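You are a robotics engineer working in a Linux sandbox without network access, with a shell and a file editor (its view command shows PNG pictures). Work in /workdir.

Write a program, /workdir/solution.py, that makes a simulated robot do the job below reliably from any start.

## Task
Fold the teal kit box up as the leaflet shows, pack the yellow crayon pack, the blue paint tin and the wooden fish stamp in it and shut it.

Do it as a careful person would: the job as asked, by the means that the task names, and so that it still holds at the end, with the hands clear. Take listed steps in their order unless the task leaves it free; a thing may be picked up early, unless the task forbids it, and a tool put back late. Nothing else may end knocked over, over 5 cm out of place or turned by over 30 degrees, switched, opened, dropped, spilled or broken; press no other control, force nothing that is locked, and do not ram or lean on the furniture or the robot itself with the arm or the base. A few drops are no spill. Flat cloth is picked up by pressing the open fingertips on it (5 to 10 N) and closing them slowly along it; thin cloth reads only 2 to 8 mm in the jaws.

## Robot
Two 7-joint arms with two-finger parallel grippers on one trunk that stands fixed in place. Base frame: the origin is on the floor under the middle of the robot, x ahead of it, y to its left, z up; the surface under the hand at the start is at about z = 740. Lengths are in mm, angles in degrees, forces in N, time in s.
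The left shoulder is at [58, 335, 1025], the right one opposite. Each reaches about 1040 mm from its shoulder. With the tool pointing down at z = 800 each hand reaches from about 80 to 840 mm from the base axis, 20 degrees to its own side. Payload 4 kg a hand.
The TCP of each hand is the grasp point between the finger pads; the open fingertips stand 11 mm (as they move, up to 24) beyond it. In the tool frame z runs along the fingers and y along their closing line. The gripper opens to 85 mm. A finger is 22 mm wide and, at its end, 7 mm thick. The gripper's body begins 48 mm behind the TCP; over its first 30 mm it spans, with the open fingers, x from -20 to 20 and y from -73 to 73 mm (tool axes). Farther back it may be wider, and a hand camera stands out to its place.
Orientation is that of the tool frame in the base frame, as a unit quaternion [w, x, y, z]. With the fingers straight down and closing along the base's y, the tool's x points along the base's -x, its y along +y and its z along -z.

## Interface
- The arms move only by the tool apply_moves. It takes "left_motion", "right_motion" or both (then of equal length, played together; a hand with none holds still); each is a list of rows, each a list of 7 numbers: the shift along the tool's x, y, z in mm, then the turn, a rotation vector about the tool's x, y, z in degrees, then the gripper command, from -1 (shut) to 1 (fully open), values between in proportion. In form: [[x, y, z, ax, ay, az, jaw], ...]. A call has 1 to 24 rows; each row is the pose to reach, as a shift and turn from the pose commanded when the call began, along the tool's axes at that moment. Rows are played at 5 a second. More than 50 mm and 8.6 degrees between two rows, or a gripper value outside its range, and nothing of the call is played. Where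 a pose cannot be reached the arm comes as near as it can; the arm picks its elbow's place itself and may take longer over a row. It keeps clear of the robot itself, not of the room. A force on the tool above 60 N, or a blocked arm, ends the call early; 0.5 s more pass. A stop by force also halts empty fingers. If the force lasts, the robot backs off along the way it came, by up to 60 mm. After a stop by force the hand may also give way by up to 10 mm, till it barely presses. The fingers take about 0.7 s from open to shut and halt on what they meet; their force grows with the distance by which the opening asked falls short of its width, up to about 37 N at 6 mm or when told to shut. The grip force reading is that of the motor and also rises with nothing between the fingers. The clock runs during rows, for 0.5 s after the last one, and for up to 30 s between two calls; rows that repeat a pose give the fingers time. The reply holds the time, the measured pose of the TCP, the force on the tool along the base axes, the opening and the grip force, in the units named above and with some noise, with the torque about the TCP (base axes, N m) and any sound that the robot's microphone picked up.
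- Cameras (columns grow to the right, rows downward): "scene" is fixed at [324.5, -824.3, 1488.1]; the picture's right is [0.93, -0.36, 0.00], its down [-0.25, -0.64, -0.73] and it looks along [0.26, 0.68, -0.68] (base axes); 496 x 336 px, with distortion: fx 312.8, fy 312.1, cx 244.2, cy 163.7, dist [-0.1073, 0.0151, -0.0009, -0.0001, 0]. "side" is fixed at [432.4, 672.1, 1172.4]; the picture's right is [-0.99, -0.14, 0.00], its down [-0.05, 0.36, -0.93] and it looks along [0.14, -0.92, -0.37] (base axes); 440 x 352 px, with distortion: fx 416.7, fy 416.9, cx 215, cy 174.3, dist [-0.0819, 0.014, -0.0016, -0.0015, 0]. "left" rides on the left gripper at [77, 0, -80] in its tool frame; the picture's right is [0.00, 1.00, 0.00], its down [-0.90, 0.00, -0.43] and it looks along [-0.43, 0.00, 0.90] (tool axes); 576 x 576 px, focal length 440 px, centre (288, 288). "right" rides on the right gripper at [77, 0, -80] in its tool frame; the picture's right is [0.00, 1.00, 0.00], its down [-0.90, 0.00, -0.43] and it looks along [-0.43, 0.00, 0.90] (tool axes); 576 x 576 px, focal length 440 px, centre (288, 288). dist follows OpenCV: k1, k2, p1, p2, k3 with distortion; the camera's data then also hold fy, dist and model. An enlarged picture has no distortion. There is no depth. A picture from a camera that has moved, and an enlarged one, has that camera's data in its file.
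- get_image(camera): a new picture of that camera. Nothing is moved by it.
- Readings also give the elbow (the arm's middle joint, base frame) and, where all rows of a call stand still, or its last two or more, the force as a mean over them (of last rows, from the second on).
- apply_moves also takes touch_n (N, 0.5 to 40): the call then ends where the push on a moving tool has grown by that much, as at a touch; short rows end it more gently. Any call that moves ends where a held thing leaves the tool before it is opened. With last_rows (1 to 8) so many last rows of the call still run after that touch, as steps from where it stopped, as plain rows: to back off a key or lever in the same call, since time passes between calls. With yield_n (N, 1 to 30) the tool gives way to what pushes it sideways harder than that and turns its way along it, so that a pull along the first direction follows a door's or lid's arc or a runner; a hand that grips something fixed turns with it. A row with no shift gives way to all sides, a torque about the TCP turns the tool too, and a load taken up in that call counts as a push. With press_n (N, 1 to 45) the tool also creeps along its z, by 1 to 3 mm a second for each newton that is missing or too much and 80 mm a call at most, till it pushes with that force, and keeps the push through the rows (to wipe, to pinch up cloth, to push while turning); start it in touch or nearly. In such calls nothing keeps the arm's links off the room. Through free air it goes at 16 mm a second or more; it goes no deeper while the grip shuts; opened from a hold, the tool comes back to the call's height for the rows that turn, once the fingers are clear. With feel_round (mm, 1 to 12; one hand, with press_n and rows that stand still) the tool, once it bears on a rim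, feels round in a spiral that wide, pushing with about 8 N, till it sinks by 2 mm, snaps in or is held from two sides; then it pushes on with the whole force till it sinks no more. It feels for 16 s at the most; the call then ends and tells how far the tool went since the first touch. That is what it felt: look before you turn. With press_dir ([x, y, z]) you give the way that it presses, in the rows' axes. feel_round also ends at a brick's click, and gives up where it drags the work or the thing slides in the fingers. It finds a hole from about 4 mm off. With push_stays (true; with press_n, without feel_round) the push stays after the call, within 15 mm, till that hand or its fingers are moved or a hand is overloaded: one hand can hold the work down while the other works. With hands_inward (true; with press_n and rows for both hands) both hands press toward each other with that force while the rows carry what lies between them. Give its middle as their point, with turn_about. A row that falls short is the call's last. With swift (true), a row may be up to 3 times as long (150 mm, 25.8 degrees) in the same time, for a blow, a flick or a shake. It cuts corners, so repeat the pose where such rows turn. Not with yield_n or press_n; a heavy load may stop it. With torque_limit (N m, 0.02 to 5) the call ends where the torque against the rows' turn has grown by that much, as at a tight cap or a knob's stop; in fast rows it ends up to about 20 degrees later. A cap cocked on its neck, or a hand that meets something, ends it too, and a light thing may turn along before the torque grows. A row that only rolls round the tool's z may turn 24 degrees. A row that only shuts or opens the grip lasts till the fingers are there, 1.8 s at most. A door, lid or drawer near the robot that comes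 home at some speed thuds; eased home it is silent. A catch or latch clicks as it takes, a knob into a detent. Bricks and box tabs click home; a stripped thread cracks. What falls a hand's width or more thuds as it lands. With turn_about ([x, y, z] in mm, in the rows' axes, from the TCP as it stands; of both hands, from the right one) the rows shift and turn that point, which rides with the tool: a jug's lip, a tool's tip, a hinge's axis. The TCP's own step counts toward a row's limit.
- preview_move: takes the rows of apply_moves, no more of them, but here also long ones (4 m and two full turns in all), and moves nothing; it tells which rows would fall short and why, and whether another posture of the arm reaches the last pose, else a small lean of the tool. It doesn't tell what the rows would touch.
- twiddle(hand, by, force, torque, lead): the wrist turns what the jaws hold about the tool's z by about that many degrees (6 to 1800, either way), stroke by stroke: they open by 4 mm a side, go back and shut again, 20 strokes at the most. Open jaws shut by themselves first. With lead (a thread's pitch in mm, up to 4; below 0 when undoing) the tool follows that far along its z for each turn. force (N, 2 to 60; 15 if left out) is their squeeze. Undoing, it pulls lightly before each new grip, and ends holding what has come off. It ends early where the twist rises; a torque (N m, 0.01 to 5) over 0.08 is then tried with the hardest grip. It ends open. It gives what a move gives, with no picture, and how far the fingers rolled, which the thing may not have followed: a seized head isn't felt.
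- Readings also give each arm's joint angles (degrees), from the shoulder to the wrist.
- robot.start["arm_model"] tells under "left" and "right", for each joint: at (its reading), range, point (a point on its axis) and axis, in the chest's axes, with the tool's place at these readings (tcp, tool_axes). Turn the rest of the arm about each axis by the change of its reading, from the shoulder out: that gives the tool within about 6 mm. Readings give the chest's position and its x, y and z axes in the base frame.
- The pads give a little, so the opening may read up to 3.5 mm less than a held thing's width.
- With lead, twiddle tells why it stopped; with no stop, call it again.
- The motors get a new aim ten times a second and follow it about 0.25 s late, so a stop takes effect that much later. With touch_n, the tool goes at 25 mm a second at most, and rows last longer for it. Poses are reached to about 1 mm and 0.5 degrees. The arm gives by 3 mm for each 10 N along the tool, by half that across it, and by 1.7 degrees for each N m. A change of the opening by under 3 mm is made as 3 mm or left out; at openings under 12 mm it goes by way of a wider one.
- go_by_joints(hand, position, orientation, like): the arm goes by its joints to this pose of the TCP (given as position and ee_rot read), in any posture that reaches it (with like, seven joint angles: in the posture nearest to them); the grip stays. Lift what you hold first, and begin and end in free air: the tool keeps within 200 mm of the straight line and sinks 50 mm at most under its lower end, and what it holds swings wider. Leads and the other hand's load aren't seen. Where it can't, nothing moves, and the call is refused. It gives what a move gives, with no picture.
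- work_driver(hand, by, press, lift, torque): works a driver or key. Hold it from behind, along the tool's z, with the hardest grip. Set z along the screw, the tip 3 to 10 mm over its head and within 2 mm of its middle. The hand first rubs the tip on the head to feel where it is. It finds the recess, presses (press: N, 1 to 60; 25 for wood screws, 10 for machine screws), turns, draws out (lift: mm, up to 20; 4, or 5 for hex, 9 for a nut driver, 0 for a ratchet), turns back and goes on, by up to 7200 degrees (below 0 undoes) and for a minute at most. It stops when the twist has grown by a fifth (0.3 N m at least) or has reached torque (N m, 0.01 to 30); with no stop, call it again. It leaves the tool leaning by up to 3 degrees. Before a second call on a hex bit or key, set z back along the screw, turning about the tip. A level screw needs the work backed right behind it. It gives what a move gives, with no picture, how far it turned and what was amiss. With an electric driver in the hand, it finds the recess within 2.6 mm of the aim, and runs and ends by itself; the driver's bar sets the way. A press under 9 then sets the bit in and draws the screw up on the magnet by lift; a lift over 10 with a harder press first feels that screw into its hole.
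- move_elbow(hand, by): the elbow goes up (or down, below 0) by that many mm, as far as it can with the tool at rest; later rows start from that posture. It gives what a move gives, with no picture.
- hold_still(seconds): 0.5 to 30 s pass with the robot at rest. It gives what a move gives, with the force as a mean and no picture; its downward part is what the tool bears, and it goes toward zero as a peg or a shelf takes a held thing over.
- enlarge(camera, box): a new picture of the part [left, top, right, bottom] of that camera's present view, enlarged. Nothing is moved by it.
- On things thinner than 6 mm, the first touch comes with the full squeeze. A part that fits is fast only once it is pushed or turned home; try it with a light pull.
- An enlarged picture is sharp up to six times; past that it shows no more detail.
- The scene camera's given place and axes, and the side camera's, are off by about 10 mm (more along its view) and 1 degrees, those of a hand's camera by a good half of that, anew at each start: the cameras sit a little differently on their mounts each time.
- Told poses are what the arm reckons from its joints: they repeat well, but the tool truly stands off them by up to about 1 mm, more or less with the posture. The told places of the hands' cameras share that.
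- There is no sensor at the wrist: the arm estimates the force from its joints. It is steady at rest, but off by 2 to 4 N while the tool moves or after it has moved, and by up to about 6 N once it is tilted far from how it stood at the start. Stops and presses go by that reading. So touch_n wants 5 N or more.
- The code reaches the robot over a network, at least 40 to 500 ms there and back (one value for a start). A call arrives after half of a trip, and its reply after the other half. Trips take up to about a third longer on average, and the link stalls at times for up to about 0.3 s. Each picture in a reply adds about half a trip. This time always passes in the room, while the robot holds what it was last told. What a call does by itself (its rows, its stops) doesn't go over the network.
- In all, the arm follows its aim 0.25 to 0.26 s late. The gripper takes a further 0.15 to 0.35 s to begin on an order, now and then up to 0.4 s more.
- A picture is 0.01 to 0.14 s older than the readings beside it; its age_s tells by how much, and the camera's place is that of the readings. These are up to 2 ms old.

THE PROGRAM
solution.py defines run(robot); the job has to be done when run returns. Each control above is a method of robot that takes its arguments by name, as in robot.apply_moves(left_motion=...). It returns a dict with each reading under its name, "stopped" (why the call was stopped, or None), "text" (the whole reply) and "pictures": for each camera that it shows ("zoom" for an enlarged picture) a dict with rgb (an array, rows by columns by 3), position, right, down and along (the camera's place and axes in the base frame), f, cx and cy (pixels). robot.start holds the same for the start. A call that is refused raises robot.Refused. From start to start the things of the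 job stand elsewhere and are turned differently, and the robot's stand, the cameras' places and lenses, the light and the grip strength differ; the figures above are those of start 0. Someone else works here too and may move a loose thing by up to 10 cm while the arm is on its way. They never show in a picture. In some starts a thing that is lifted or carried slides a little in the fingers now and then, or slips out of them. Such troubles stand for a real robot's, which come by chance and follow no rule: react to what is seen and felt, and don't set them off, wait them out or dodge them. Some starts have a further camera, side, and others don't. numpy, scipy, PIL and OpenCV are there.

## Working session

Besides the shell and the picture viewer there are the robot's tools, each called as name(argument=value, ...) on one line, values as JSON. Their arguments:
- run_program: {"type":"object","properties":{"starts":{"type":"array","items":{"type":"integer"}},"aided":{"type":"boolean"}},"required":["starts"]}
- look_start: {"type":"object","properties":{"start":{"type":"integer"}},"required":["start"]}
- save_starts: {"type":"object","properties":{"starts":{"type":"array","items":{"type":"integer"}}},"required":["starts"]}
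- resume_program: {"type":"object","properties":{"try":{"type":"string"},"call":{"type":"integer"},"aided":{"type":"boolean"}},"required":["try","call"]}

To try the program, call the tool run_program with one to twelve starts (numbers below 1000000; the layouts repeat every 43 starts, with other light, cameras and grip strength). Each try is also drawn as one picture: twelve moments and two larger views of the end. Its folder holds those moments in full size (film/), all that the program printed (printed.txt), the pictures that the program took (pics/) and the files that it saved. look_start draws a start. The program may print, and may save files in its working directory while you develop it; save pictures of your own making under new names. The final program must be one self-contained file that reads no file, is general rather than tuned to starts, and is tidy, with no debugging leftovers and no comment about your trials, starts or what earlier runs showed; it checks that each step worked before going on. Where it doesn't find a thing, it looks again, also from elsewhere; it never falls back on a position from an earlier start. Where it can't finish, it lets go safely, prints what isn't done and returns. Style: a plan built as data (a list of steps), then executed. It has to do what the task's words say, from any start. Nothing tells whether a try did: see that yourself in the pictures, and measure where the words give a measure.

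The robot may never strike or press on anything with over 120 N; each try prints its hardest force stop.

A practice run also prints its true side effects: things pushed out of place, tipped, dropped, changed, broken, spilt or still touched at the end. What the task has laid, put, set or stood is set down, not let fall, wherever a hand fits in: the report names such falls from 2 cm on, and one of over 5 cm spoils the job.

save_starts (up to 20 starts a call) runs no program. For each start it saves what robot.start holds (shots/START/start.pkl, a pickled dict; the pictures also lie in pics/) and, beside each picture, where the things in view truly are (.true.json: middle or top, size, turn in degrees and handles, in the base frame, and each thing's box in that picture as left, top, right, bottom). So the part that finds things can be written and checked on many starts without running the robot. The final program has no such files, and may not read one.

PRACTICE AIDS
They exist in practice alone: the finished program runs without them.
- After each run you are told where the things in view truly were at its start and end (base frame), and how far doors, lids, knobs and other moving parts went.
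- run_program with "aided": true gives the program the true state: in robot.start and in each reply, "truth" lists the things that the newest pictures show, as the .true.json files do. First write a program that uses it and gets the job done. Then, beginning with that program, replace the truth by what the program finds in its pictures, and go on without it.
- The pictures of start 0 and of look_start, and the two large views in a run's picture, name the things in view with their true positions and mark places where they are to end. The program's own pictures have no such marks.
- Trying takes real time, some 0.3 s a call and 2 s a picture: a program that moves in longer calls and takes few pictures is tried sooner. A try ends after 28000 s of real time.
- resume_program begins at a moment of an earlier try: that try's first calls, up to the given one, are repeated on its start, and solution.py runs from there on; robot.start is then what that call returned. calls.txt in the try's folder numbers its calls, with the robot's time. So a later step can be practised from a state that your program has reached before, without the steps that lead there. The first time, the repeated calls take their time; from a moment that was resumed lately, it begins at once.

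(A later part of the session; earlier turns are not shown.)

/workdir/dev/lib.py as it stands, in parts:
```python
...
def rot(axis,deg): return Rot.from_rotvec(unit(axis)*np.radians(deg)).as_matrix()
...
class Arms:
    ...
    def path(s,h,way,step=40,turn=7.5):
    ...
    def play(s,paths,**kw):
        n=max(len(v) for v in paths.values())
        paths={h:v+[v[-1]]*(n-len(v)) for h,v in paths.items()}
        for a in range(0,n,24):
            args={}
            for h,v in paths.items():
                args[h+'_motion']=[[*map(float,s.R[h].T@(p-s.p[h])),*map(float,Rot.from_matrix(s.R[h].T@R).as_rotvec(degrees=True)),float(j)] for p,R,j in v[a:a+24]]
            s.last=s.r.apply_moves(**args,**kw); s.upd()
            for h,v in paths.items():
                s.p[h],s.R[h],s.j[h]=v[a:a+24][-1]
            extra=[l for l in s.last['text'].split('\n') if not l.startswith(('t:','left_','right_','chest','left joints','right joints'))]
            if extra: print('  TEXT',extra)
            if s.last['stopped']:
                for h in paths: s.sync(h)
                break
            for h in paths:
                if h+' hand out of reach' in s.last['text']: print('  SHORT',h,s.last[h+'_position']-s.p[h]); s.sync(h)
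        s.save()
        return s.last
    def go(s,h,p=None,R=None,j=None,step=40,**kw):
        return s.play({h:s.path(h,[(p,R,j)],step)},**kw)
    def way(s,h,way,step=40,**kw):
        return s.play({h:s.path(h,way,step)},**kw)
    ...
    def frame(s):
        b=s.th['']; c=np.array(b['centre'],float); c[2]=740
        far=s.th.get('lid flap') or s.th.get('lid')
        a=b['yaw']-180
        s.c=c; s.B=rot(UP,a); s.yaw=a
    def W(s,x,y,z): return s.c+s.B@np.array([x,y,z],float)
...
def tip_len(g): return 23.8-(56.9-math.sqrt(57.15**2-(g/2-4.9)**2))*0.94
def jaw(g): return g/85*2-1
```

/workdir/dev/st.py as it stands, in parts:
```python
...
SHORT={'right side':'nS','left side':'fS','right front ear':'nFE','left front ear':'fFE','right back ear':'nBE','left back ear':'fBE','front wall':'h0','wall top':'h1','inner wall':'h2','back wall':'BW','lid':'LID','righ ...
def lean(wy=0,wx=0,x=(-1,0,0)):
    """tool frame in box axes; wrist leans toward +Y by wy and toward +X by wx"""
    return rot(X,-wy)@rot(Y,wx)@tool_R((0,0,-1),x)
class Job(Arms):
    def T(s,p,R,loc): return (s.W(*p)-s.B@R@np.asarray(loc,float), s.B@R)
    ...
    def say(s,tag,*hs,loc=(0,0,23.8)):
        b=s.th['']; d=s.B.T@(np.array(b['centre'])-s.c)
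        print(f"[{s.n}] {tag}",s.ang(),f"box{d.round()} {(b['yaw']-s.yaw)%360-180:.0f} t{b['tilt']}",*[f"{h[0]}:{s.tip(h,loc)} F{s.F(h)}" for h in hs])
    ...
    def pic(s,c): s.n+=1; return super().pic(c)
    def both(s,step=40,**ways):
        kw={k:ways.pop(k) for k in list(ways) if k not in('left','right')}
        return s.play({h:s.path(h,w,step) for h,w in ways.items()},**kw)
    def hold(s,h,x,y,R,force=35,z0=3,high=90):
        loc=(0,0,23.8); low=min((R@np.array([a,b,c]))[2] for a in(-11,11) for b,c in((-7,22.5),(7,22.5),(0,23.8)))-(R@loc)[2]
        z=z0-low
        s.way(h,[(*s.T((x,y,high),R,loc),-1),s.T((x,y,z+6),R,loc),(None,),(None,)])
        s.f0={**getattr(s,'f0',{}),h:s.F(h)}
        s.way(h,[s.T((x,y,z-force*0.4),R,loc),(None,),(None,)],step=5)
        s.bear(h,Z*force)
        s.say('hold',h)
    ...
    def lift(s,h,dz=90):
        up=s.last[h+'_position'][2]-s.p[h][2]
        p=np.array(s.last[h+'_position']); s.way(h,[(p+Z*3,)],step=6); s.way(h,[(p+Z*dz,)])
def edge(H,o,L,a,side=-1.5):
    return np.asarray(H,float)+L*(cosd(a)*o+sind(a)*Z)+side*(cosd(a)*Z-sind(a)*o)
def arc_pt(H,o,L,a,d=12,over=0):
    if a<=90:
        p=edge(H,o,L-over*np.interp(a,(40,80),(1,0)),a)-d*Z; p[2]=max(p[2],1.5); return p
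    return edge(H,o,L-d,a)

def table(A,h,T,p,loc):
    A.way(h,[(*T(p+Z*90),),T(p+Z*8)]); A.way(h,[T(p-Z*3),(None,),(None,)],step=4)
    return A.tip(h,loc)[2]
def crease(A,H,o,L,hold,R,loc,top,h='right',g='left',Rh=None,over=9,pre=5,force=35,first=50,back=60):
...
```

resume_program(try="028_start11", call=95, aided=true)

```text
start 11: the program ran to its end; ended at 253 s after 11 calls; force stops 0; side effects: kitbox is still touched; picture: runs/030_start11/film.png
truly, at the start (base frame, mm): teal kit box middle [579.0, -87.0, 741.0], turned -179.0 degrees; yellow crayon pack middle [670.0, 222.0, 757.0], turned -84.0 degrees; teal kit box inside top [579.0, -88.0, 743.0], turned -179.0 degrees; blue paint tin middle [585.0, 213.0, 757.0], turned -84.0 degrees; wooden fish stamp middle [503.0, 204.0, 758.0], turned -84.0 degrees; teal kit box right side middle [461.0, -88.0, 741.0], turned to 0.0 degrees (shut 90.0, open 0.0); teal kit box right back ear middle [463.0, -211.0, 741.0], turned to 0.0 degrees (shut 90.0, open 0.0); goods board middle [585.0, 213.0, 744.0], turned -84.0 degrees; teal kit box back wall middle [581.0, -210.0, 741.0], turned to -0.0 degrees (shut 90.0, open 0.0); teal kit box right front ear middle [460.0, 35.0, 741.0], turned to -0.0 degrees (shut 90.0, open 0.0); teal kit box inner wall middle [577.0, 96.0, 741.0], turned to -0.0 degrees (shut 90.0, open 0.0); teal kit box right lid wing middle [474.0, -333.0, 741.0], turned to 0.0 degrees (shut 90.0, open 0.0); teal kit box wall top middle [577.0, 67.0, 741.0], turned to -0.0 degrees (shut 90.0, open 0.0); teal kit box front wall middle [578.0, 37.0, 741.0], turned to -0.0 degrees (shut 90.0, open 0.0); teal kit box lid middle [582.0, -328.0, 741.0], turned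 to 0.0 degrees (shut 90.0, open 0.0); teal kit box left side middle [697.0, -85.0, 741.0], turned to 0.0 degrees (shut 90.0, open 0.0)
truly, at the end (base frame, mm): teal kit box middle [580.0, -82.0, 741.0], turned -179.0 degrees; yellow crayon pack middle [670.0, 222.0, 757.0], turned -84.0 degrees; teal kit box inside top [580.0, -84.0, 743.0], turned -179.0 degrees; blue paint tin middle [585.0, 213.0, 757.0], turned -84.0 degrees; wooden fish stamp middle [503.0, 204.0, 758.0], turned -84.0 degrees; teal kit box inner wall middle [578.0, 23.0, 804.0], turned to 38.6 degrees (shut 90.0, open 0.0); teal kit box back wall middle [582.0, -206.0, 742.0], turned to 0.3 degrees (shut 90.0, open 0.0); teal kit box left back ear middle [646.0, -184.0, 768.0], turned to 70.5 degrees (shut 90.0, open 0.0); teal kit box right back ear middle [518.0, -187.0, 768.0], turned to 70.4 degrees (shut 90.0, open 0.0); teal kit box wall top middle [578.0, 46.0, 786.0], turned to 57.1 degrees (shut 90.0, open 0.0); teal kit box front wall middle [578.0, 31.0, 762.0], turned to 51.6 degrees (shut 90.0, open 0.0); teal kit box left side middle [672.0, -81.0, 768.0], turned to 89.9 degrees (shut 90.0, open 0.0); teal kit box right side middle [488.0, -84.0, 768.0], turned to 89.8 degrees (shut 90.0, open 0.0); teal kit box left front ear middle [641.0, 13.0, 768.0], turned to 87.2 degrees (shut 90.0, open 0.0); teal kit box right front ear middle [516.0, 11.0, 768.0], turned to 87.2 degrees (shut 90.0, open 0.0); teal kit box lid middle [584.0, -324.0, 742.0], turned to -0.3 degrees (shut 90.0, open 0.0)
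truly, parts that move: teal kit box right side turns from 90 (shut) to 0 (open) degrees: 0 at the start, 0 to 92 on the way, 89.8 at the end; teal kit box right back ear turns from 90 (shut) to 0 (open) degrees: 0 at the start, 0 to 70.6 on the way, 70.4 at the end; teal kit box back wall turns from 90 (shut) to 0 (open) degrees: -0 at the start, -0 to 0.4 on the way, 0.3 at the end; teal kit box right front ear turns from 90 (shut) to 0 (open) degrees: -0 at the start, -0 to 91.1 on the way, 87.2 at the end; teal kit box inner wall turns from 90 (shut) to 0 (open) degrees: -0 at the start, -0 to 67.8 on the way, 38.6 at the end; teal kit box right lid wing turns from 90 (shut) to 0 (open) degrees: 0 at the start, 0 to 0 on the way, 0 at the end; teal kit box wall top turns from 90 (shut) to 0 (open) degrees: -0 at the start, -0 to 98.2 on the way, 57.1 at the end; teal kit box front wall turns from 90 (shut) to 0 (open) degrees: -0 at the start, -0 to 90.5 on the way, 51.6 at the end
restored /workdir/runs/028_start11/state.pkl
[1] 66 16 nS=90 nBE=70 nFE=90 h2=46 h1=98 h0=90 fS=90 fFE=90 fBE=71 box[0. 0. 1.] 0 t0 l:[ 0.7 62.9 18.3] F[ 1.3 -2.6  4.4] r:[  1.1 -65.2  -5. ] F[ 1.4 -0.1 28.2]
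[2] 76 12 nS=90 nBE=70 nFE=90 h2=60 h1=98 h0=90 fS=90 fFE=90 fBE=71 box[0. 0. 1.] 0 t0 l:[ 0.7 72.1 13.4] F[ 2.7 -4.9  0.6] r:[  1.1 -65.2  -5. ] F[ 1.3 -0.2 28.4]
[3] 82 14 nS=90 nBE=70 nFE=90 h2=64 h1=96 h0=89 fS=90 fFE=90 fBE=71 box[0. 1. 1.] 0 t0 l:[ 0.1 74.6 13.9] F[ 2.8 -9.5 -2. ] r:[  1. -65.  -5.] F[ 1.3  0.1 28.4]
[4] 86 17 nS=90 nBE=70 nFE=90 h2=64 h1=96 h0=89 fS=90 fFE=90 fBE=71 box[0. 1. 1.] 0 t0 l:[-1.4 76.7 16.1] F[  1.9 -12.3  -2.9] r:[  0.7 -64.2  -5. ] F[ 1.5  0.9 28.3]
[5] 90 20 nS=90 nBE=70 nFE=90 h2=65 h1=96 h0=89 fS=90 fFE=90 fBE=71 box[-1.  2.  1.] 0 t0 l:[-2.4 79.4 18.8] F[  0.3 -13.5  -4.3] r:[  0.5 -63.2  -5.1] F[ 1.1  2.2 28.3]
[6] 94 23 nS=90 nBE=70 nFE=90 h2=66 h1=94 h0=89 fS=90 fFE=90 fBE=70 box[-1.  4.  1.] 0 t0 l:[-2.4 83.3 21.7] F[  0.4 -14.7  -2.8] r:[  0.4 -61.9  -5.1] F[ 0.8  3.6 28.9]
[7] 98 24 nS=90 nBE=70 nFE=90 h2=68 h1=93 h0=89 fS=90 fFE=90 fBE=70 box[-1.  6.  1.] 0 t0 l:[-3.  85.6 24.6] F[  0.4 -14.5  -1.9] r:[  0.4 -61.3  -5.1] F[ 1.1  4.1 29.1]
[8] 98 16 nS=90 nBE=70 nFE=90 h2=68 h1=93 h0=89 fS=90 fFE=90 fBE=70 box[-1.  6.  1.] 0 t0 l:[-2.9 85.9 24.4] F[ -3.  -11.2   9.7] r:[  0.4 -61.2  -5. ] F[ 1.5  4.3 28.8]
[9] 96 10 nS=90 nBE=70 nFE=90 h2=68 h1=93 h0=89 fS=90 fFE=90 fBE=70 box[-1.  6.  1.] 0 t0 l:[-0.8 84.5 19.8] F[-3.6 -9.9 12.5] r:[  0.4 -61.2  -5. ] F[ 1.5  4.3 28.8]
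[10] back nS=90 nBE=70 nFE=90 h2=58 h1=94 h0=89 fS=90 fFE=90 fBE=70 box[-1.  6.  1.] 0 t0
[11] away nS=90 nBE=70 nFE=87 h2=39 h1=57 h0=52 fS=90 fFE=87 fBE=70 box[-1.  6.  1.] 0 t0
```

```bash
cd /workdir; cat > dev/e2.py <<'E'
import sys; sys.path.insert(0,'/workdir/dev')
from st import *
def run(robot):
    A=Job(robot); A.frame(); h='left'; g=42;  inn=(0,-g/2,tip_len(g))
    A.way(h,[A.T((0,66,16),lean(0),inn),A.T((0,76,11),lean(0),inn),(None,),(None,)],step=3); A.say('in',h,'right',loc=inn)
    def at(l,gap): return A.T((0,98-gap/2,28),lean(l),(0,0,6))
    A.way(h,[(*at(0,26),-1)],step=50); A.way(h,[(None,),(None,),(None,)]); A.say(f'shut {A.last["left_finger_gap"]}',h,'right')
    for l in(-9,9,-9,9,-9,9,-9,0):
        A.way(h,[at(l,A.last["left_finger_gap"]),(None,),(None,),(None,)]); A.say(f'rock {l} {A.last["left_finger_gap"]}',h,'right')
    A.way(h,[(None,None,jaw(30)),(None,),(None,)]); A.say('open')
    A.go(h,A.p[h]+Z*90); A.say('away')
E
cp dev/e2.py solution.py
```

```text
(no output)
```

resume_program(try="028_start11", call=95, aided=true)

```text
start 11: the program ran to its end; ended at 259 s after 13 calls; force stops 0; side effects: kitbox is still touched; picture: runs/031_start11/film.png
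truly, at the start (base frame, mm): teal kit box middle [579.0, -87.0, 741.0], turned -179.0 degrees; yellow crayon pack middle [670.0, 222.0, 757.0], turned -84.0 degrees; teal kit box inside top [579.0, -88.0, 743.0], turned -179.0 degrees; blue paint tin middle [585.0, 213.0, 757.0], turned -84.0 degrees; wooden fish stamp middle [503.0, 204.0, 758.0], turned -84.0 degrees; teal kit box right side middle [461.0, -88.0, 741.0], turned to 0.0 degrees (shut 90.0, open 0.0); teal kit box right back ear middle [463.0, -211.0, 741.0], turned to 0.0 degrees (shut 90.0, open 0.0); goods board middle [585.0, 213.0, 744.0], turned -84.0 degrees; teal kit box back wall middle [581.0, -210.0, 741.0], turned to -0.0 degrees (shut 90.0, open 0.0); teal kit box right front ear middle [460.0, 35.0, 741.0], turned to -0.0 degrees (shut 90.0, open 0.0); teal kit box inner wall middle [577.0, 96.0, 741.0], turned to -0.0 degrees (shut 90.0, open 0.0); teal kit box right lid wing middle [474.0, -333.0, 741.0], turned to 0.0 degrees (shut 90.0, open 0.0); teal kit box wall top middle [577.0, 67.0, 741.0], turned to -0.0 degrees (shut 90.0, open 0.0); teal kit box front wall middle [578.0, 37.0, 741.0], turned to -0.0 degrees (shut 90.0, open 0.0); teal kit box lid middle [582.0, -328.0, 741.0], turned to 0.0 degrees (shut 90.0, open 0.0); teal kit box left side middle [697.0, -85.0, 741.0], turned to 0.0 degrees (shut 90.0, open 0.0)
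truly, at the end (base frame, mm): teal kit box middle [581.0, -88.0, 741.0], turned -179.0 degrees; yellow crayon pack middle [670.0, 222.0, 757.0], turned -84.0 degrees; teal kit box inside top [581.0, -90.0, 743.0], turned -179.0 degrees; blue paint tin middle [585.0, 213.0, 757.0], turned -84.0 degrees; wooden fish stamp middle [503.0, 204.0, 758.0], turned -84.0 degrees; teal kit box wall top middle [580.0, 5.0, 795.0], turned to 81.6 degrees (shut 90.0, open 0.0); teal kit box back wall middle [583.0, -211.0, 741.0], turned to 0.2 degrees (shut 90.0, open 0.0); teal kit box left back ear middle [646.0, -190.0, 768.0], turned to 70.6 degrees (shut 90.0, open 0.0); teal kit box right back ear middle [518.0, -192.0, 768.0], turned to 70.5 degrees (shut 90.0, open 0.0); teal kit box inner wall middle [580.0, 2.0, 769.0], turned to 97.5 degrees (shut 90.0, open 0.0); teal kit box front wall middle [580.0, 9.0, 768.0], turned to 89.5 degrees (shut 90.0, open 0.0); teal kit box left side middle [672.0, -87.0, 768.0], turned to 90.1 degrees (shut 90.0, open 0.0); teal kit box right side middle [489.0, -89.0, 768.0], turned to 90.0 degrees (shut 90.0, open 0.0); teal kit box lid middle [584.0, -329.0, 742.0], turned to -0.2 degrees (shut 90.0, open 0.0); teal kit box left lid wing middle [692.0, -331.0, 742.0], turned to -0.0 degrees (shut 90.0, open 0.0); teal kit box right lid wing middle [476.0, -334.0, 742.0], turned to -0.0 degrees (shut 90.0, open 0.0)
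truly, parts that move: teal kit box right side turns from 90 (shut) to 0 (open) degrees: 0 at the start, 0 to 90.1 on the way, 90 at the end; teal kit box right back ear turns from 90 (shut) to 0 (open) degrees: 0 at the start, 0 to 70.5 on the way, 70.5 at the end; teal kit box back wall turns from 90 (shut) to 0 (open) degrees: -0 at the start, -0 to 0.2 on the way, 0.2 at the end; teal kit box right front ear turns from 90 (shut) to 0 (open) degrees: -0 at the start, -0 to -0 on the way, -0 at the end; teal kit box inner wall turns from 90 (shut) to 0 (open) degrees: -0 at the start, -0 to 103.5 on the way, 97.5 at the end; teal kit box right lid wing turns from 90 (shut) to 0 (open) degrees: 0 at the start, 0 to 0 on the way, -0 at the end; teal kit box wall top turns from 90 (shut) to 0 (open) degrees: -0 at the start, -0 to 98.1 on the way, 81.6 at the end; teal kit box front wall turns from 90 (shut) to 0 (open) degrees: -0 at the start, -0 to 90.5 on the way, 89.5 at the end
restored /workdir/runs/028_start11/state.pkl
[1] in nS=90 nBE=70 nFE=90 h2=60 h1=98 h0=90 fS=90 fFE=90 fBE=71 box[0. 0. 1.] 0 t0 l:[ 0.5 71.7 13.4] F[ 1.  -5.7  3.9] r:[  1.1 -65.2  -5. ] F[ 1.4 -0.2 28.2]
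[3] shut 24.0 nS=90 nBE=70 nFE=90 h2=67 h1=94 h0=89 fS=90 fFE=90 fBE=71 box[0. 0. 1.] 0 t0 l:[ 0.5 85.4 11.8] F[0.4 2.8 3.7] r:[  0.9 -45.8   3.4] F[ 1.6 -0.1 27.9]
[4] rock -9 26.8 nS=90 nBE=70 nFE=90 h2=75 h1=87 h0=90 fS=90 fFE=90 fBE=71 box[0. 0. 1.] 0 t0 l:[ 1.  87.1 13.2] F[-2.4  2.5  3.6] r:[  0.9 -45.8   3.4] F[ 1.6 -0.1 28. ]
[5] rock 9 13.9 nS=90 nBE=70 nFE=90 h2=104 h1=71 h0=89 fS=90 fFE=90 fBE=71 box[0. 0. 1.] 0 t0 l:[ 1.2 90.3 14.1] F[-1.7 10.1 11.4] r:[  0.9 -46.    3.4] F[ 1.6 -0.5 28.1]
[6] rock -9 14.4 nS=90 nBE=70 nFE=90 h2=102 h1=78 h0=90 fS=90 fFE=90 fBE=71 box[0. 0. 1.] 0 t0 l:[ 1.4 94.3 11.9] F[-0.7  2.   3.9] r:[  0.9 -46.    3.4] F[ 1.6 -0.3 27.9]
[7] rock 9 13.9 nS=90 nBE=70 nFE=90 h2=101 h1=78 h0=90 fS=90 fFE=90 fBE=71 box[0. 0. 1.] 0 t0 l:[ 1.3 90.4 10.9] F[1.1 2.2 3.9] r:[  0.9 -46.1   3.4] F[ 1.3 -0.6 28.3]
  TEXT ['heard: click, click']
[8] rock -9 13.9 nS=90 nBE=70 nFE=90 h2=99 h1=82 h0=90 fS=90 fFE=90 fBE=71 box[0. 0. 1.] 0 t0 l:[ 1.  94.4  9.5] F[0.5 2.7 0.9] r:[  0.9 -46.1   3.4] F[ 1.5 -0.3 28. ]
[9] rock 9 13.9 nS=90 nBE=70 nFE=90 h2=99 h1=81 h0=90 fS=90 fFE=90 fBE=71 box[0. 0. 1.] 0 t0 l:[ 0.9 90.2  8.7] F[ 0.9  4.2 -0.4] r:[  0.9 -46.1   3.4] F[ 1.2 -0.9 28.4]
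[10] rock -9 13.7 nS=90 nBE=70 nFE=90 h2=99 h1=82 h0=90 fS=90 fFE=90 fBE=71 box[0. 0. 1.] 0 t0 l:[ 0.7 94.3  8.5] F[1.2 5.4 0. ] r:[  0.8 -46.2   3.4] F[ 1.2 -0.7 28.3]
[11] rock 0 9.6 nS=90 nBE=70 nFE=90 h2=99 h1=82 h0=90 fS=90 fFE=90 fBE=71 box[0. 0. 1.] 0 t0 l:[ 0.8 92.1  9.4] F[ 1.   4.6 -0.3] r:[  0.8 -46.2   3.4] F[ 1.  -1.1 28.6]
[12] open nS=90 nBE=70 nFE=90 h2=98 h1=82 h0=90 fS=90 fFE=90 fBE=71 box[0. 0. 1.] 0 t0
[13] away nS=90 nBE=70 nFE=90 h2=98 h1=82 h0=90 fS=90 fFE=90 fBE=71 box[0. 0. 1.] 0 t0
```

```bash
cd /workdir; cat >> dev/st.py <<'E'
def wings(A):
    crease(A,(87,-245,1.5),X,45.5,(-10,-225),lean(),(11,0,23.8),162,Rh=lean(35))
    crease(A,(-87,-245,1.5),-X,45.5,(25,-225),lean(),(-11,0,23.8),162,Rh=lean(35))
def flap(A):
    A.go('right',A.W(0,-380,150),A.B@lean(x=(0,1,0)))
    crease(A,(10,-332.5,1.5),-Y,45,(15,-225),lean(x=(0,1,0)),(-11,0,23.8),162,Rh=lean(35))
E
cat > dev/e2.py <<'E'
import sys; sys.path.insert(0,'/workdir/dev')
from st import *
def run(robot):
    A=Job(robot); A.frame()
    A.lift('right'); A.go('right',A.W(0,-300,150),A.B@lean()); A.pic('scene')
    wings(A); print('N',A.n); flap(A); print('N',A.n)
    A.both(left=[(A.W(0,100,200),)],right=[(A.W(-50,-400,250),)]); A.pic('scene'); A.say('end')
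E
cp dev/e2.py solution.py
```

```text
(no output)
```

resume_program(try="031_start11", call=108, aided=true)

```text
start 11: the program ran to its end; ended at 390 s after 53 calls; force stops 0; side effects: none; picture: runs/032_start11/film.png
truly, at the start (base frame, mm): teal kit box middle [579.0, -87.0, 741.0], turned -179.0 degrees; yellow crayon pack middle [670.0, 222.0, 757.0], turned -84.0 degrees; teal kit box inside top [579.0, -88.0, 743.0], turned -179.0 degrees; blue paint tin middle [585.0, 213.0, 757.0], turned -84.0 degrees; wooden fish stamp middle [503.0, 204.0, 758.0], turned -84.0 degrees; teal kit box right side middle [461.0, -88.0, 741.0], turned to 0.0 degrees (shut 90.0, open 0.0); teal kit box right back ear middle [463.0, -211.0, 741.0], turned to 0.0 degrees (shut 90.0, open 0.0); goods board middle [585.0, 213.0, 744.0], turned -84.0 degrees; teal kit box back wall middle [581.0, -210.0, 741.0], turned to -0.0 degrees (shut 90.0, open 0.0); teal kit box right front ear middle [460.0, 35.0, 741.0], turned to -0.0 degrees (shut 90.0, open 0.0); teal kit box inner wall middle [577.0, 96.0, 741.0], turned to -0.0 degrees (shut 90.0, open 0.0); teal kit box right lid wing middle [474.0, -333.0, 741.0], turned to 0.0 degrees (shut 90.0, open 0.0); teal kit box wall top middle [577.0, 67.0, 741.0], turned to -0.0 degrees (shut 90.0, open 0.0); teal kit box front wall middle [578.0, 37.0, 741.0], turned to -0.0 degrees (shut 90.0, open 0.0); teal kit box lid middle [582.0, -328.0, 741.0], turned to 0.0 degrees (shut 90.0, open 0.0); teal kit box left side middle [697.0, -85.0, 741.0], turned to 0.0 degrees (shut 90.0, open 0.0)
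truly, at the end (base frame, mm): teal kit box middle [587.0, -93.0, 742.0], turned -178.0 degrees; yellow crayon pack middle [670.0, 222.0, 757.0], turned -84.0 degrees; teal kit box inside top [587.0, -94.0, 743.0], turned -178.0 degrees; blue paint tin middle [585.0, 213.0, 757.0], turned -84.0 degrees; wooden fish stamp middle [503.0, 204.0, 758.0], turned -84.0 degrees; teal kit box wall top middle [585.0, 1.0, 795.0], turned to 81.7 degrees (shut 90.0, open 0.0); teal kit box inner wall middle [585.0, -3.0, 769.0], turned to 97.4 degrees (shut 90.0, open 0.0); teal kit box front wall middle [584.0, 4.0, 768.0], turned to 89.5 degrees (shut 90.0, open 0.0); teal kit box right side middle [496.0, -95.0, 768.0], turned to 89.9 degrees (shut 90.0, open 0.0); teal kit box left side middle [679.0, -90.0, 768.0], turned to 90.0 degrees (shut 90.0, open 0.0); teal kit box lid flap middle [598.0, -447.0, 742.0], turned to 0.0 degrees (shut 90.0, open 0.0); teal kit box right back ear middle [526.0, -197.0, 768.0], turned to 70.4 degrees (shut 90.0, open 0.0); teal kit box left back ear middle [654.0, -194.0, 768.0], turned to 70.5 degrees (shut 90.0, open 0.0); goods board middle [585.0, 213.0, 744.0], turned -84.0 degrees; large blue pan middle [697.0, -582.0, 748.0], turned -88.0 degrees; teal kit box right lid wing middle [486.0, -340.0, 742.0], turned to 1.0 degrees (shut 90.0, open 0.0)
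truly, parts that move: teal kit box right side turns from 90 (shut) to 0 (open) degrees: 0 at the start, 0 to 90.1 on the way, 89.9 at the end; teal kit box right back ear turns from 90 (shut) to 0 (open) degrees: 0 at the start, 0 to 70.5 on the way, 70.4 at the end; teal kit box back wall turns from 90 (shut) to 0 (open) degrees: -0 at the start, -0.1 to 0.2 on the way, -0.1 at the end; teal kit box right front ear turns from 90 (shut) to 0 (open) degrees: -0 at the start, -0 to -0 on the way, -0 at the end; teal kit box inner wall turns from 90 (shut) to 0 (open) degrees: -0 at the start, -0 to 103.5 on the way, 97.4 at the end; teal kit box right lid wing turns from 90 (shut) to 0 (open) degrees: 0 at the start, 0 to 1.1 on the way, 1 at the end; teal kit box wall top turns from 90 (shut) to 0 (open) degrees: -0 at the start, -0 to 98.1 on the way, 81.7 at the end; teal kit box front wall turns from 90 (shut) to 0 (open) degrees: -0 at the start, -0 to 90.5 on the way, 89.5 at the end
 box[ 1. -1.  1.] 0 t0 l:[  28.3 -226.8    6.5] F[1.3 2.5 3. ]
  TEXT ['stops so far: 1']
  TEXT ['stops so far: 1']
  TEXT ['stops so far: 1']
[29] push z0.2 nS=90 nBE=70 nFE=90 h2=98 h1=82 h0=90 fS=90 fFE=90 fBE=70 fW=89 box[ 3. -0.  1.] 1 t0 r:[-126.6 -245.7    0.2] F[-5.5 -0.8  0.9] l:[  36.1 -225.6    6.2] F[1.8 0.3 4. ]
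  TEXT ['stops so far: 1']
[30] lifted nS=90 nBE=70 nFE=90 h2=98 h1=82 h0=90 fS=90 fFE=90 fBE=70 fW=89 box[ 3. -0.  1.] 1 t0 r:[-112.4 -245.6   28.9] F[ 0.8 -1.4 -2.6]
  TEXT ['stops so far: 1']
  TEXT ['stops so far: 1']
[32] .. nS=90 nBE=70 nFE=90 h2=98 h1=82 h0=90 fS=90 fFE=90 fBE=70 fW=89 box[ 4. -1.  1.] 1 t0 r:[ -55.9 -245.8   13.6] F[ 0.7 -0.8 -0.8]
[32] top nS=90 nBE=70 nFE=90 h2=98 h1=82 h0=90 fS=90 fFE=90 fBE=70 fW=89 box[ 4. -1.  1.] 1 t0 r:[ -55.9 -245.8   13.6] F[ 0.7 -0.8 -0.8]
  TEXT ['stops so far: 1']
[33] rel nS=90 nBE=70 nFE=90 h2=98 h1=82 h0=90 fS=90 fFE=90 fBE=70 fW=89 box[ 4. -1.  1.] 1 t0
  TEXT ['stops so far: 1']
  TEXT ['stops so far: 1']
N 35
  TEXT ['stops so far: 1']
  TEXT ['stops so far: 1']
  TEXT ['stops so far: 1']
  TEXT ['stops so far: 1']
  TEXT ['stops so far: 1']
  TEXT ['stops so far: 1']
  TEXT ['stops so far: 1']
[42] hold nS=90 nBE=70 nFE=90 h2=98 h1=82 h0=90 fS=90 fFE=90 fBE=70 fW=89 box[ 1. -1.  2.] 0 t0 l:[  15.8 -226.8    4.9] F[-2.   2.1 31.6]
  TEXT ['stops so far: 1']
  TEXT ['stops so far: 1']
  TEXT ['stops so far: 1']
[45] push z2.8 nS=90 nBE=70 nFE=90 h2=98 h1=82 h0=90 fS=90 fFE=90 fBE=70 fW=89 box[ 1. -2.  2.] 0 t0 r:[   9.2 -368.9    3.5] F[ 0.3 -0.9 -1.7] l:[  26.9 -226.8    4.9] F[-5.3  9.6 33.3]
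  TEXT ['stops so far: 1']
[46] lifted nS=90 nBE=70 nFE=90 h2=98 h1=82 h0=90 fS=90 fFE=90 fBE=70 fW=89 box[ 1. -2.  2.] 0 t0 r:[   9.5 -356.8   29. ] F[ 1.  -1.7 -2.7]
  TEXT ['stops so far: 2', 'stopped in row 17 (left hand): the arm was blocked; the commanded pose is now the measured one']
  TEXT ['stops so far: 2']
[48] .. nS=90 nBE=70 nFE=90 h2=98 h1=82 h0=90 fS=90 fFE=90 fBE=70 fW=89 box[ 1. -2.  2.] 0 t0 r:[  10.1 -301.5   12.6] F[ 0.9  1.1 -1.5]
[48] top nS=90 nBE=70 nFE=90 h2=98 h1=82 h0=90 fS=90 fFE=90 fBE=70 fW=89 box[ 1. -2.  2.] 0 t0 r:[  10.1 -301.5   12.6] F[ 0.9  1.1 -1.5]
  TEXT ['stops so far: 2']
[49] rel nS=90 nBE=70 nFE=90 h2=98 h1=82 h0=90 fS=90 fFE=90 fBE=70 fW=89 box[ 1. -2.  2.] 0 t0
  TEXT ['stops so far: 2']
  TEXT ['stops so far: 2']
N 51
  TEXT ['stops so far: 2']
[53] end nS=90 nBE=70 nFE=90 h2=97 h1=82 h0=90 fS=90 fFE=90 fBE=70 fW=89 box[ 1. -2.  2.] 0 t0
```

```bash
cd /workdir; grep -v "\['stops so far: .'\]" runs/032_start11/printed.txt | sed 's/nS=90 nBE=70 nFE=90 h2=9. h1=82 h0=90 fS=90 fFE=90 fBE=7.//' | head -14 | cut -c1-200; sed -i "s/('t:','left_','right_','chest','left joints','right joints')/('t:','left_','right_','chest','left joints','right joints','stops so far')/" dev/lib.py
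```

```text
restored /workdir/runs/031_start11/state.pkl
[10] hold  box[ 1. -2.  2.] 0 t0 l:[  -7.8 -226.7    5. ] F[-1.6  1.7 31.2]
[13] push z0.0  fW=4 box[ 1. -2.  2.] 0 t0 r:[ 131.9 -244.3    3.4] F[17.3  0.2 -3.5] l:[ -18.7 -226.8    4.9] F[-7.5  4.3 33.7]
[14] lifted  fW=49 box[ 1. -2.  2.] 0 t0 r:[ 117.7 -244.6   34.2] F[11.5  0.7  2.9]
[16] ..  fW=156 box[ 1. -2.  2.] 0 t0 r:[  56.9 -246.    16.6] F[2.9 0.1 3.8]
[17] ..  fW=163 box[ 1. -2.  2.] 0 t0 r:[  55.1 -245.6   12.4] F[2.8 0.8 1.9]
[17] top  fW=163 box[ 1. -2.  2.] 0 t0 r:[  55.1 -245.6   12.4] F[2.8 0.8 1.9]
[18] rel  fW=89 box[ 1. -2.  2.] 0 t0
  TEXT ['stops so far: 1', 'stopped in row 3 (left hand): the arm was blocked (hand on something outside); the commanded pose is now the measured one']
[26] hold  fW=89 box[ 1. -1.  1.] 0 t0 l:[  28.3 -226.8    6.5] F[1.3 2.5 3. ]
[29] push z0.2  fW=89 box[ 3. -0.  1.] 1 t0 r:[-126.6 -245.7    0.2] F[-5.5 -0.8  0.9] l:[  36.1 -225.6    6.2] F[1.8 0.3 4. ]
[30] lifted  fW=89 box[ 3. -0.  1.] 1 t0 r:[-112.4 -245.6   28.9] F[ 0.8 -1.4 -2.6]
[32] ..  fW=89 box[ 4. -1.  1.] 1 t0 r:[ -55.9 -245.8   13.6] F[ 0.7 -0.8 -0.8]
[32] top  fW=89 box[ 4. -1.  1.] 1 t0 r:[ -55.9 -245.8   13.6] F[ 0.7 -0.8 -0.8]
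```

View /workdir/runs/032_start11/film.png

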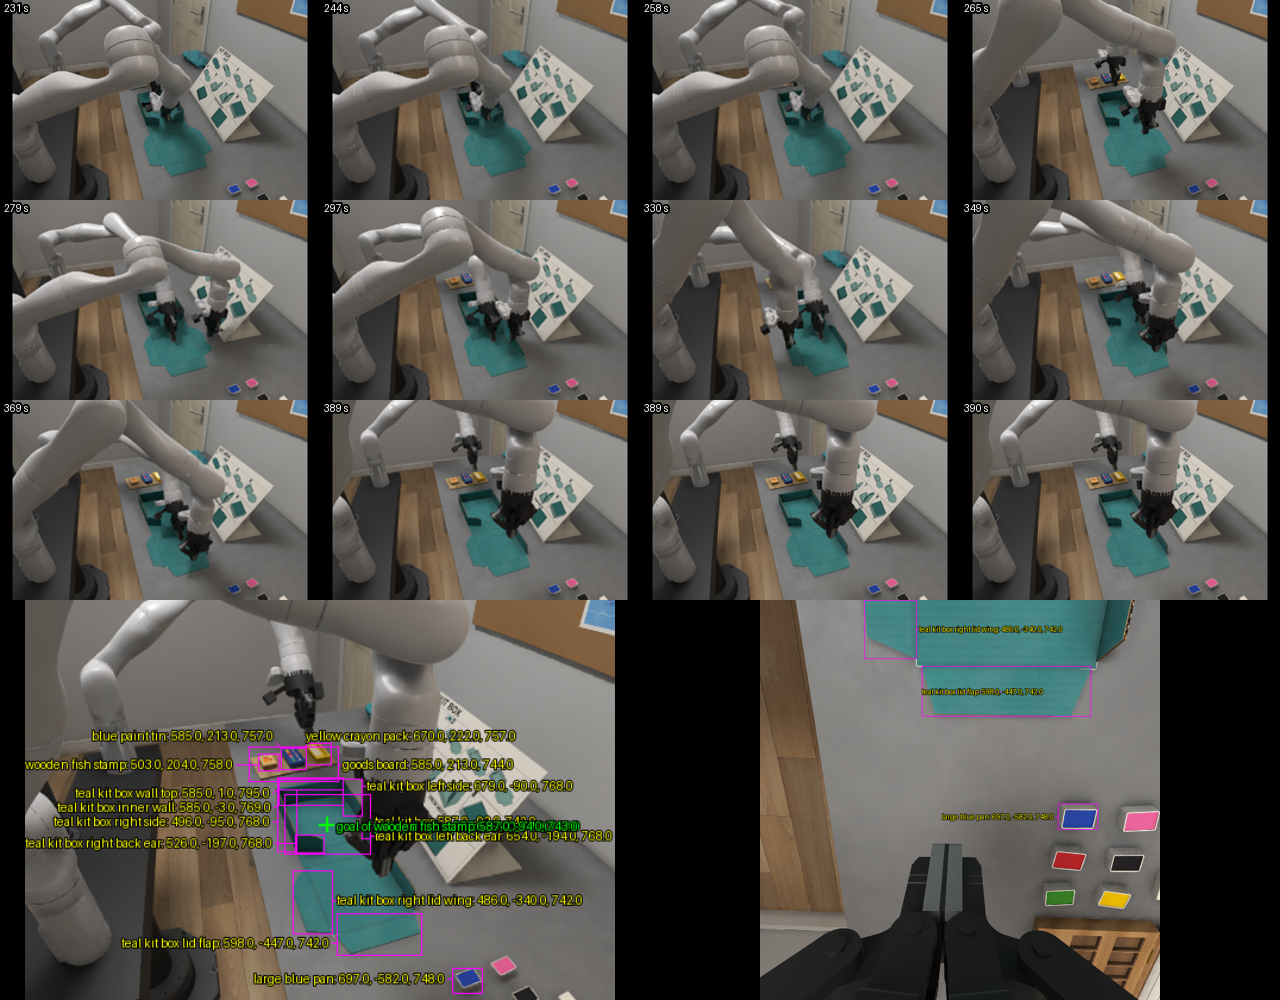

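```bash
cd /workdir; cat >> dev/st.py <<'E'
def wings(A):
    crease(A,(87,-245,1.5),X,45.5,(-10,-225),lean(),(11,0,23.8),162,Rh=lean(35),force=27)
    crease(A,(-87,-245,1.5),-X,45.5,(10,-225),lean(),(-11,0,23.8),162,Rh=lean(35),force=27,over=10)
def flap(A):
    H=np.array([0,-332.5,1.5]); o=-Y; L=45; h='right'; g='left'; over=9; pre=4
    A.frame(); A.hold(g,10,-225,lean(35),27)
    R=lean(-10); loc=(0,-15,23.2); T=lambda p:A.T(p,R,loc)
    e=edge(H,o,L,0); A.j[h]=jaw(30)
    z=table(A,h,T,e+o*6,loc); e0=e+Z*(z-0.3); p0=A.p[g].copy()
    A.both(step=3,**{h:[T(e0+o*6),T(e0),T(e0-o*over),(None,),(None,)],g:[(None,),(None,),(None,),(p0+A.B@o*pre,)]}); A.say(f'push z{z:.1f}',h,g,loc=loc)
    A.way(h,[T(edge(H,o,L-over,a)) for a in np.linspace(0,60,13)[1:]]+[(None,),(None,)]); A.say('lifted',h,loc=loc)
    A.both(step=4,**{h:[T(edge(H,o,L+8,60)),T(e+o*12+Z*50)],g:[(p0,)]}); A.say('off')
    R=lean(-15); loc=(0,7,22.5); T=lambda p:A.T(p,R,loc)
    A.way(h,[(*T(e+o*8+Z*60),-1),(None,),(None,),(None,),(None,),T(e+o*8+Z*4)])
    A.way(h,[T(arc_pt(H,o,L,a,over=6)) for a in np.linspace(15,170,20)]+[(None,),(None,)]); A.say('top',h,loc=loc)
    A.way(h,[T(arc_pt(H,o,L,a)) for a in np.linspace(170,60,10)]+[T(arc_pt(H,o,L,60)+o*10+Z*60)],step=10); A.say('rel')
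    A.lift(g)
E
cat > dev/e2.py <<'E'
import sys; sys.path.insert(0,'/workdir/dev')
from st import *
def run(robot):
    A=Job(robot); A.frame()
    A.lift('right'); A.go('right',A.W(-200,-300,250),A.B@lean()); A.pic('scene')
    for k in ('right side','left side','right back ear','left back ear','right front ear','left front ear','wall top','front wall','inner wall'): del SHORT[k]
    wings(A); print('N',A.n); flap(A); print('N',A.n)
    A.both(left=[(A.W(0,100,200),)],right=[(A.W(-200,-300,250),)]); A.pic('scene'); A.say('end')
E
cp dev/e2.py solution.py
```

```text
(no output)
```

resume_program(try="031_start11", call=108, aided=true)

```text
start 11: the program ran to its end; ended at 391 s after 54 calls; force stops 0; side effects: none; picture: runs/033_start11/film.png
truly, at the start (base frame, mm): teal kit box middle [579.0, -87.0, 741.0], turned -179.0 degrees; yellow crayon pack middle [670.0, 222.0, 757.0], turned -84.0 degrees; teal kit box inside top [579.0, -88.0, 743.0], turned -179.0 degrees; blue paint tin middle [585.0, 213.0, 757.0], turned -84.0 degrees; wooden fish stamp middle [503.0, 204.0, 758.0], turned -84.0 degrees; teal kit box right side middle [461.0, -88.0, 741.0], turned to 0.0 degrees (shut 90.0, open 0.0); teal kit box right back ear middle [463.0, -211.0, 741.0], turned to 0.0 degrees (shut 90.0, open 0.0); goods board middle [585.0, 213.0, 744.0], turned -84.0 degrees; teal kit box back wall middle [581.0, -210.0, 741.0], turned to -0.0 degrees (shut 90.0, open 0.0); teal kit box right front ear middle [460.0, 35.0, 741.0], turned to -0.0 degrees (shut 90.0, open 0.0); teal kit box inner wall middle [577.0, 96.0, 741.0], turned to -0.0 degrees (shut 90.0, open 0.0); teal kit box right lid wing middle [474.0, -333.0, 741.0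], turned to 0.0 degrees (shut 90.0, open 0.0); teal kit box wall top middle [577.0, 67.0, 741.0], turned to -0.0 degrees (shut 90.0, open 0.0); teal kit box front wall middle [578.0, 37.0, 741.0], turned to -0.0 degrees (shut 90.0, open 0.0); teal kit box lid middle [582.0, -328.0, 741.0], turned to 0.0 degrees (shut 90.0, open 0.0); teal kit box left side middle [697.0, -85.0, 741.0], turned to 0.0 degrees (shut 90.0, open 0.0)
truly, at the end (base frame, mm): teal kit box middle [584.0, -89.0, 742.0], turned -179.0 degrees; yellow crayon pack middle [670.0, 222.0, 757.0], turned -84.0 degrees; teal kit box inside top [584.0, -91.0, 743.0], turned -179.0 degrees; blue paint tin middle [585.0, 213.0, 757.0], turned -84.0 degrees; wooden fish stamp middle [503.0, 204.0, 758.0], turned -84.0 degrees; teal kit box wall top middle [582.0, 4.0, 795.0], turned to 81.7 degrees (shut 90.0, open 0.0); teal kit box inner wall middle [582.0, 0.0, 769.0], turned to 97.4 degrees (shut 90.0, open 0.0); teal kit box front wall middle [582.0, 7.0, 768.0], turned to 89.5 degrees (shut 90.0, open 0.0); teal kit box left side middle [675.0, -88.0, 768.0], turned to 90.0 degrees (shut 90.0, open 0.0); teal kit box right side middle [492.0, -91.0, 768.0], turned to 89.9 degrees (shut 90.0, open 0.0); teal kit box right lid wing middle [501.0, -336.0, 762.0], turned to 88.4 degrees (shut 90.0, open 0.0); teal kit box left back ear middle [650.0, -191.0, 768.0], turned to 70.5 degrees (shut 90.0, open 0.0); teal kit box right back ear middle [522.0, -194.0, 768.0], turned to 70.4 degrees (shut 90.0, open 0.0); goods board middle [585.0, 213.0, 744.0], turned -84.0 degrees; teal kit box back wall middle [586.0, -213.0, 742.0], turned to -0.0 degrees (shut 90.0, open 0.0); teal kit box lid flap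 middle [590.0, -422.0, 764.0], turned to 89.6 degrees (shut 90.0, open 0.0)
truly, parts that move: teal kit box right side turns from 90 (shut) to 0 (open) degrees: 0 at the start, 0 to 90 on the way, 89.9 at the end; teal kit box right back ear turns from 90 (shut) to 0 (open) degrees: 0 at the start, 0 to 70.5 on the way, 70.4 at the end; teal kit box back wall turns from 90 (shut) to 0 (open) degrees: -0 at the start, -0.1 to 0.2 on the way, -0 at the end; teal kit box right front ear turns from 90 (shut) to 0 (open) degrees: -0 at the start, -0 to -0 on the way, -0 at the end; teal kit box inner wall turns from 90 (shut) to 0 (open) degrees: -0 at the start, -0 to 97.5 on the way, 97.4 at the end; teal kit box right lid wing turns from 90 (shut) to 0 (open) degrees: 0 at the start, 0 to 162.2 on the way, 88.4 at the end; teal kit box wall top turns from 90 (shut) to 0 (open) degrees: -0 at the start, -0 to 81.7 on the way, 81.7 at the end; teal kit box front wall turns from 90 (shut) to 0 (open) degrees: -0 at the start, -0 to 89.5 on the way, 89.5 at the end
restored /workdir/runs/031_start11/state.pkl
[10] hold  box[-0. -1.  2.] 0 t0 l:[  -8.6 -226.1    5.1] F[ 0.4  2.1 23.7]
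[13] push z0.1 fW=4 box[-0. -1.  2.] 0 t0 r:[ 130.8 -245.4    3.7] F[14.8 -0.2 -3.4] l:[ -19.7 -226.3    5. ] F[-6.3  4.8 26. ]
[14] lifted fW=45 box[-0. -1.  2.] 0 t0 r:[ 117.1 -245.7   33.5] F[10.5  0.2 -0.1]
[16] .. fW=155 box[-0. -1.  2.] 0 t0 r:[  56.5 -245.2   16.9] F[1.4 0.2 2.5]
[17] .. fW=165 box[-0. -1.  2.] 0 t0 r:[  54.2 -245.1   11.3] F[-1.1 -1.7  3.2]
[17] top fW=165 box[-0. -1.  2.] 0 t0 r:[  54.2 -245.1   11.3] F[-1.1 -1.7  3.2]
[18] rel fW=89 box[-0. -1.  2.] 0 t0
[26] hold fW=89 box[ 1. -1.  2.] 0 t0 l:[  11.8 -226.8    5. ] F[-1.6  2.  25.1]
[29] push z-0.1 fW=89 box[ 1. -1.  2.] 0 t0 r:[-132.1 -245.9    0.1] F[-14.2  -1.    6.4] l:[  22.8 -226.7    5.3] F[ 5.3 -1.8 22.2]
[30] lifted nW=37 fW=89 box[ 2. -0.  2.] 0 t0 r:[-120.8 -246.1   27.5] F[-15.2  -1.1   3.6]
[32] .. nW=157 fW=89 box[ 2. -0.  1.] 0 t0 r:[ -54.7 -245.6   16. ] F[ 0.1 -1.5  2.7]
[33] .. nW=162 fW=89 box[ 2. -0.  2.] 0 t0 r:[ -55.1 -245.4   12.5] F[1.2 0.1 3.4]
[33] top nW=162 fW=89 box[ 2. -0.  2.] 0 t0 r:[ -55.1 -245.4   12.5] F[1.2 0.1 3.4]
[34] rel nW=88 fW=89 box[ 2. -0.  2.] 0 t0
N 36
[42] hold nW=88 fW=89 box[ 1. -1.  2.] 0 t0 l:[  11.7 -226.6    5.1] F[-2.   1.6 24.4]
[45] push z0.9 nW=88 fW=89 box[ 1. -1.  2.] 0 t0 r:[  -0.6 -376.6    1.6] F[ 0.5 -8.9 -0.8] l:[  11.8 -238.4   14.3] F[-4.9  9.4 26.5]
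[46] lifted nW=88 fW=89 FL=50 box[ 1. -1.  2.] 0 t0 r:[  -0.6 -360.    35.4] F[-1.2 -9.8  2.7]
[47] off nW=88 fW=89 FL=23 box[ 1. -1.  2.] 0 t0
[49] top nW=88 fW=89 FL=169 box[ 1. -1.  2.] 0 t0 r:[   0.2 -300.3   11.5] F[ 0.5 -2.2  3. ]
[50] rel nW=88 fW=89 FL=90 box[ 1. -1.  2.] 0 t0
N 52
[54] end nW=88 fW=89 FL=90 box[ 1. -0.  2.] 0 t0
```

```bash
cd /workdir; cat >> dev/st.py <<'E'
def back_lift(A,top=55):
    h='right'; A.frame(); A.hold('left',0,-10,lean(28),25,high=110)
    H=np.array([0,-96.5,1.5])
    def at(a,pull=0):
        r=rot(X,-a); return A.T(H+r@np.array([0,-236-pull,36.]),lean(a),(0,0,0))
    A.way(h,[(A.W(0,-332.5,150),A.B@lean(),jaw(30)),at(0)])
    A.way(h,[(None,None,-1),(None,),(None,)]); A.say(f'grip {A.last["right_finger_gap"]}',h)
    for a0,a1 in((0,20),(20,35),(35,top)):
        A.way(h,[at(a,2) for a in np.linspace(a0,a1,8)[1:]]+[(None,),(None,)]); A.say(a1,h)
    A.way(h,[at(a,0) for a in np.linspace(top,24,8)[1:]]); A.way(h,[(None,None,jaw(30)),(None,),(None,)]); A.say('open',h)
    A.way(h,[(A.p[h]-A.R[h][:,2]*70,)]); A.say('off')
def back_push(A):
    h='right'; H=np.array([0,-96.5,1.5]); loc=(0,7,22.5); A.j[h]=-1
    A.way(h,[A.T((0,-380,200),lean(-50),loc),A.T((0,-370,60),lean(-50),loc)])
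    for a0,a1 in((15,50),(50,90)):
        A.way(h,[A.T(edge(H,-Y,200,a),lean(-50),loc) for a in np.linspace(a0,a1,8)]+[(None,),(None,)]); A.say(a1,h,loc=loc)
    H=np.array([0,-96.5,54.5])
    for a0,a1 in((0,20),(20,45)):
        A.way(h,[A.T(edge(H,-Y,147-a*0.7,90+a),lean(-50+a/3),loc) for a in np.linspace(a0,a1,5)[1:]]+[(None,),(None,)]); A.say(f'lid {a1}',h,loc=loc)
E
cat > dev/e2.py <<'E'
import sys; sys.path.insert(0,'/workdir/dev')
from st import *
def run(robot):
    A=Job(robot); A.frame()
    for k in ('right side','left side','right front ear','left front ear','wall top','front wall','inner wall'): del SHORT[k]
    back_lift(A); A.go('right',A.W(-150,-400,300),A.B@lean()); A.pic('scene'); print('N',A.n)
    back_push(A)
E
sed -i 's/    def hold(s,h,x,y,R,force=35,z0=3,high=90):/    def hold(s,h,x,y,R,force=30,z0=3,high=90):/' dev/st.py
sed -i 's/^    for a0,a1 in((0,20),(20,45)):$/    for a0,a1 in((0,20),):/' dev/st.py
cp dev/e2.py solution.py
```

```text
(no output)
```

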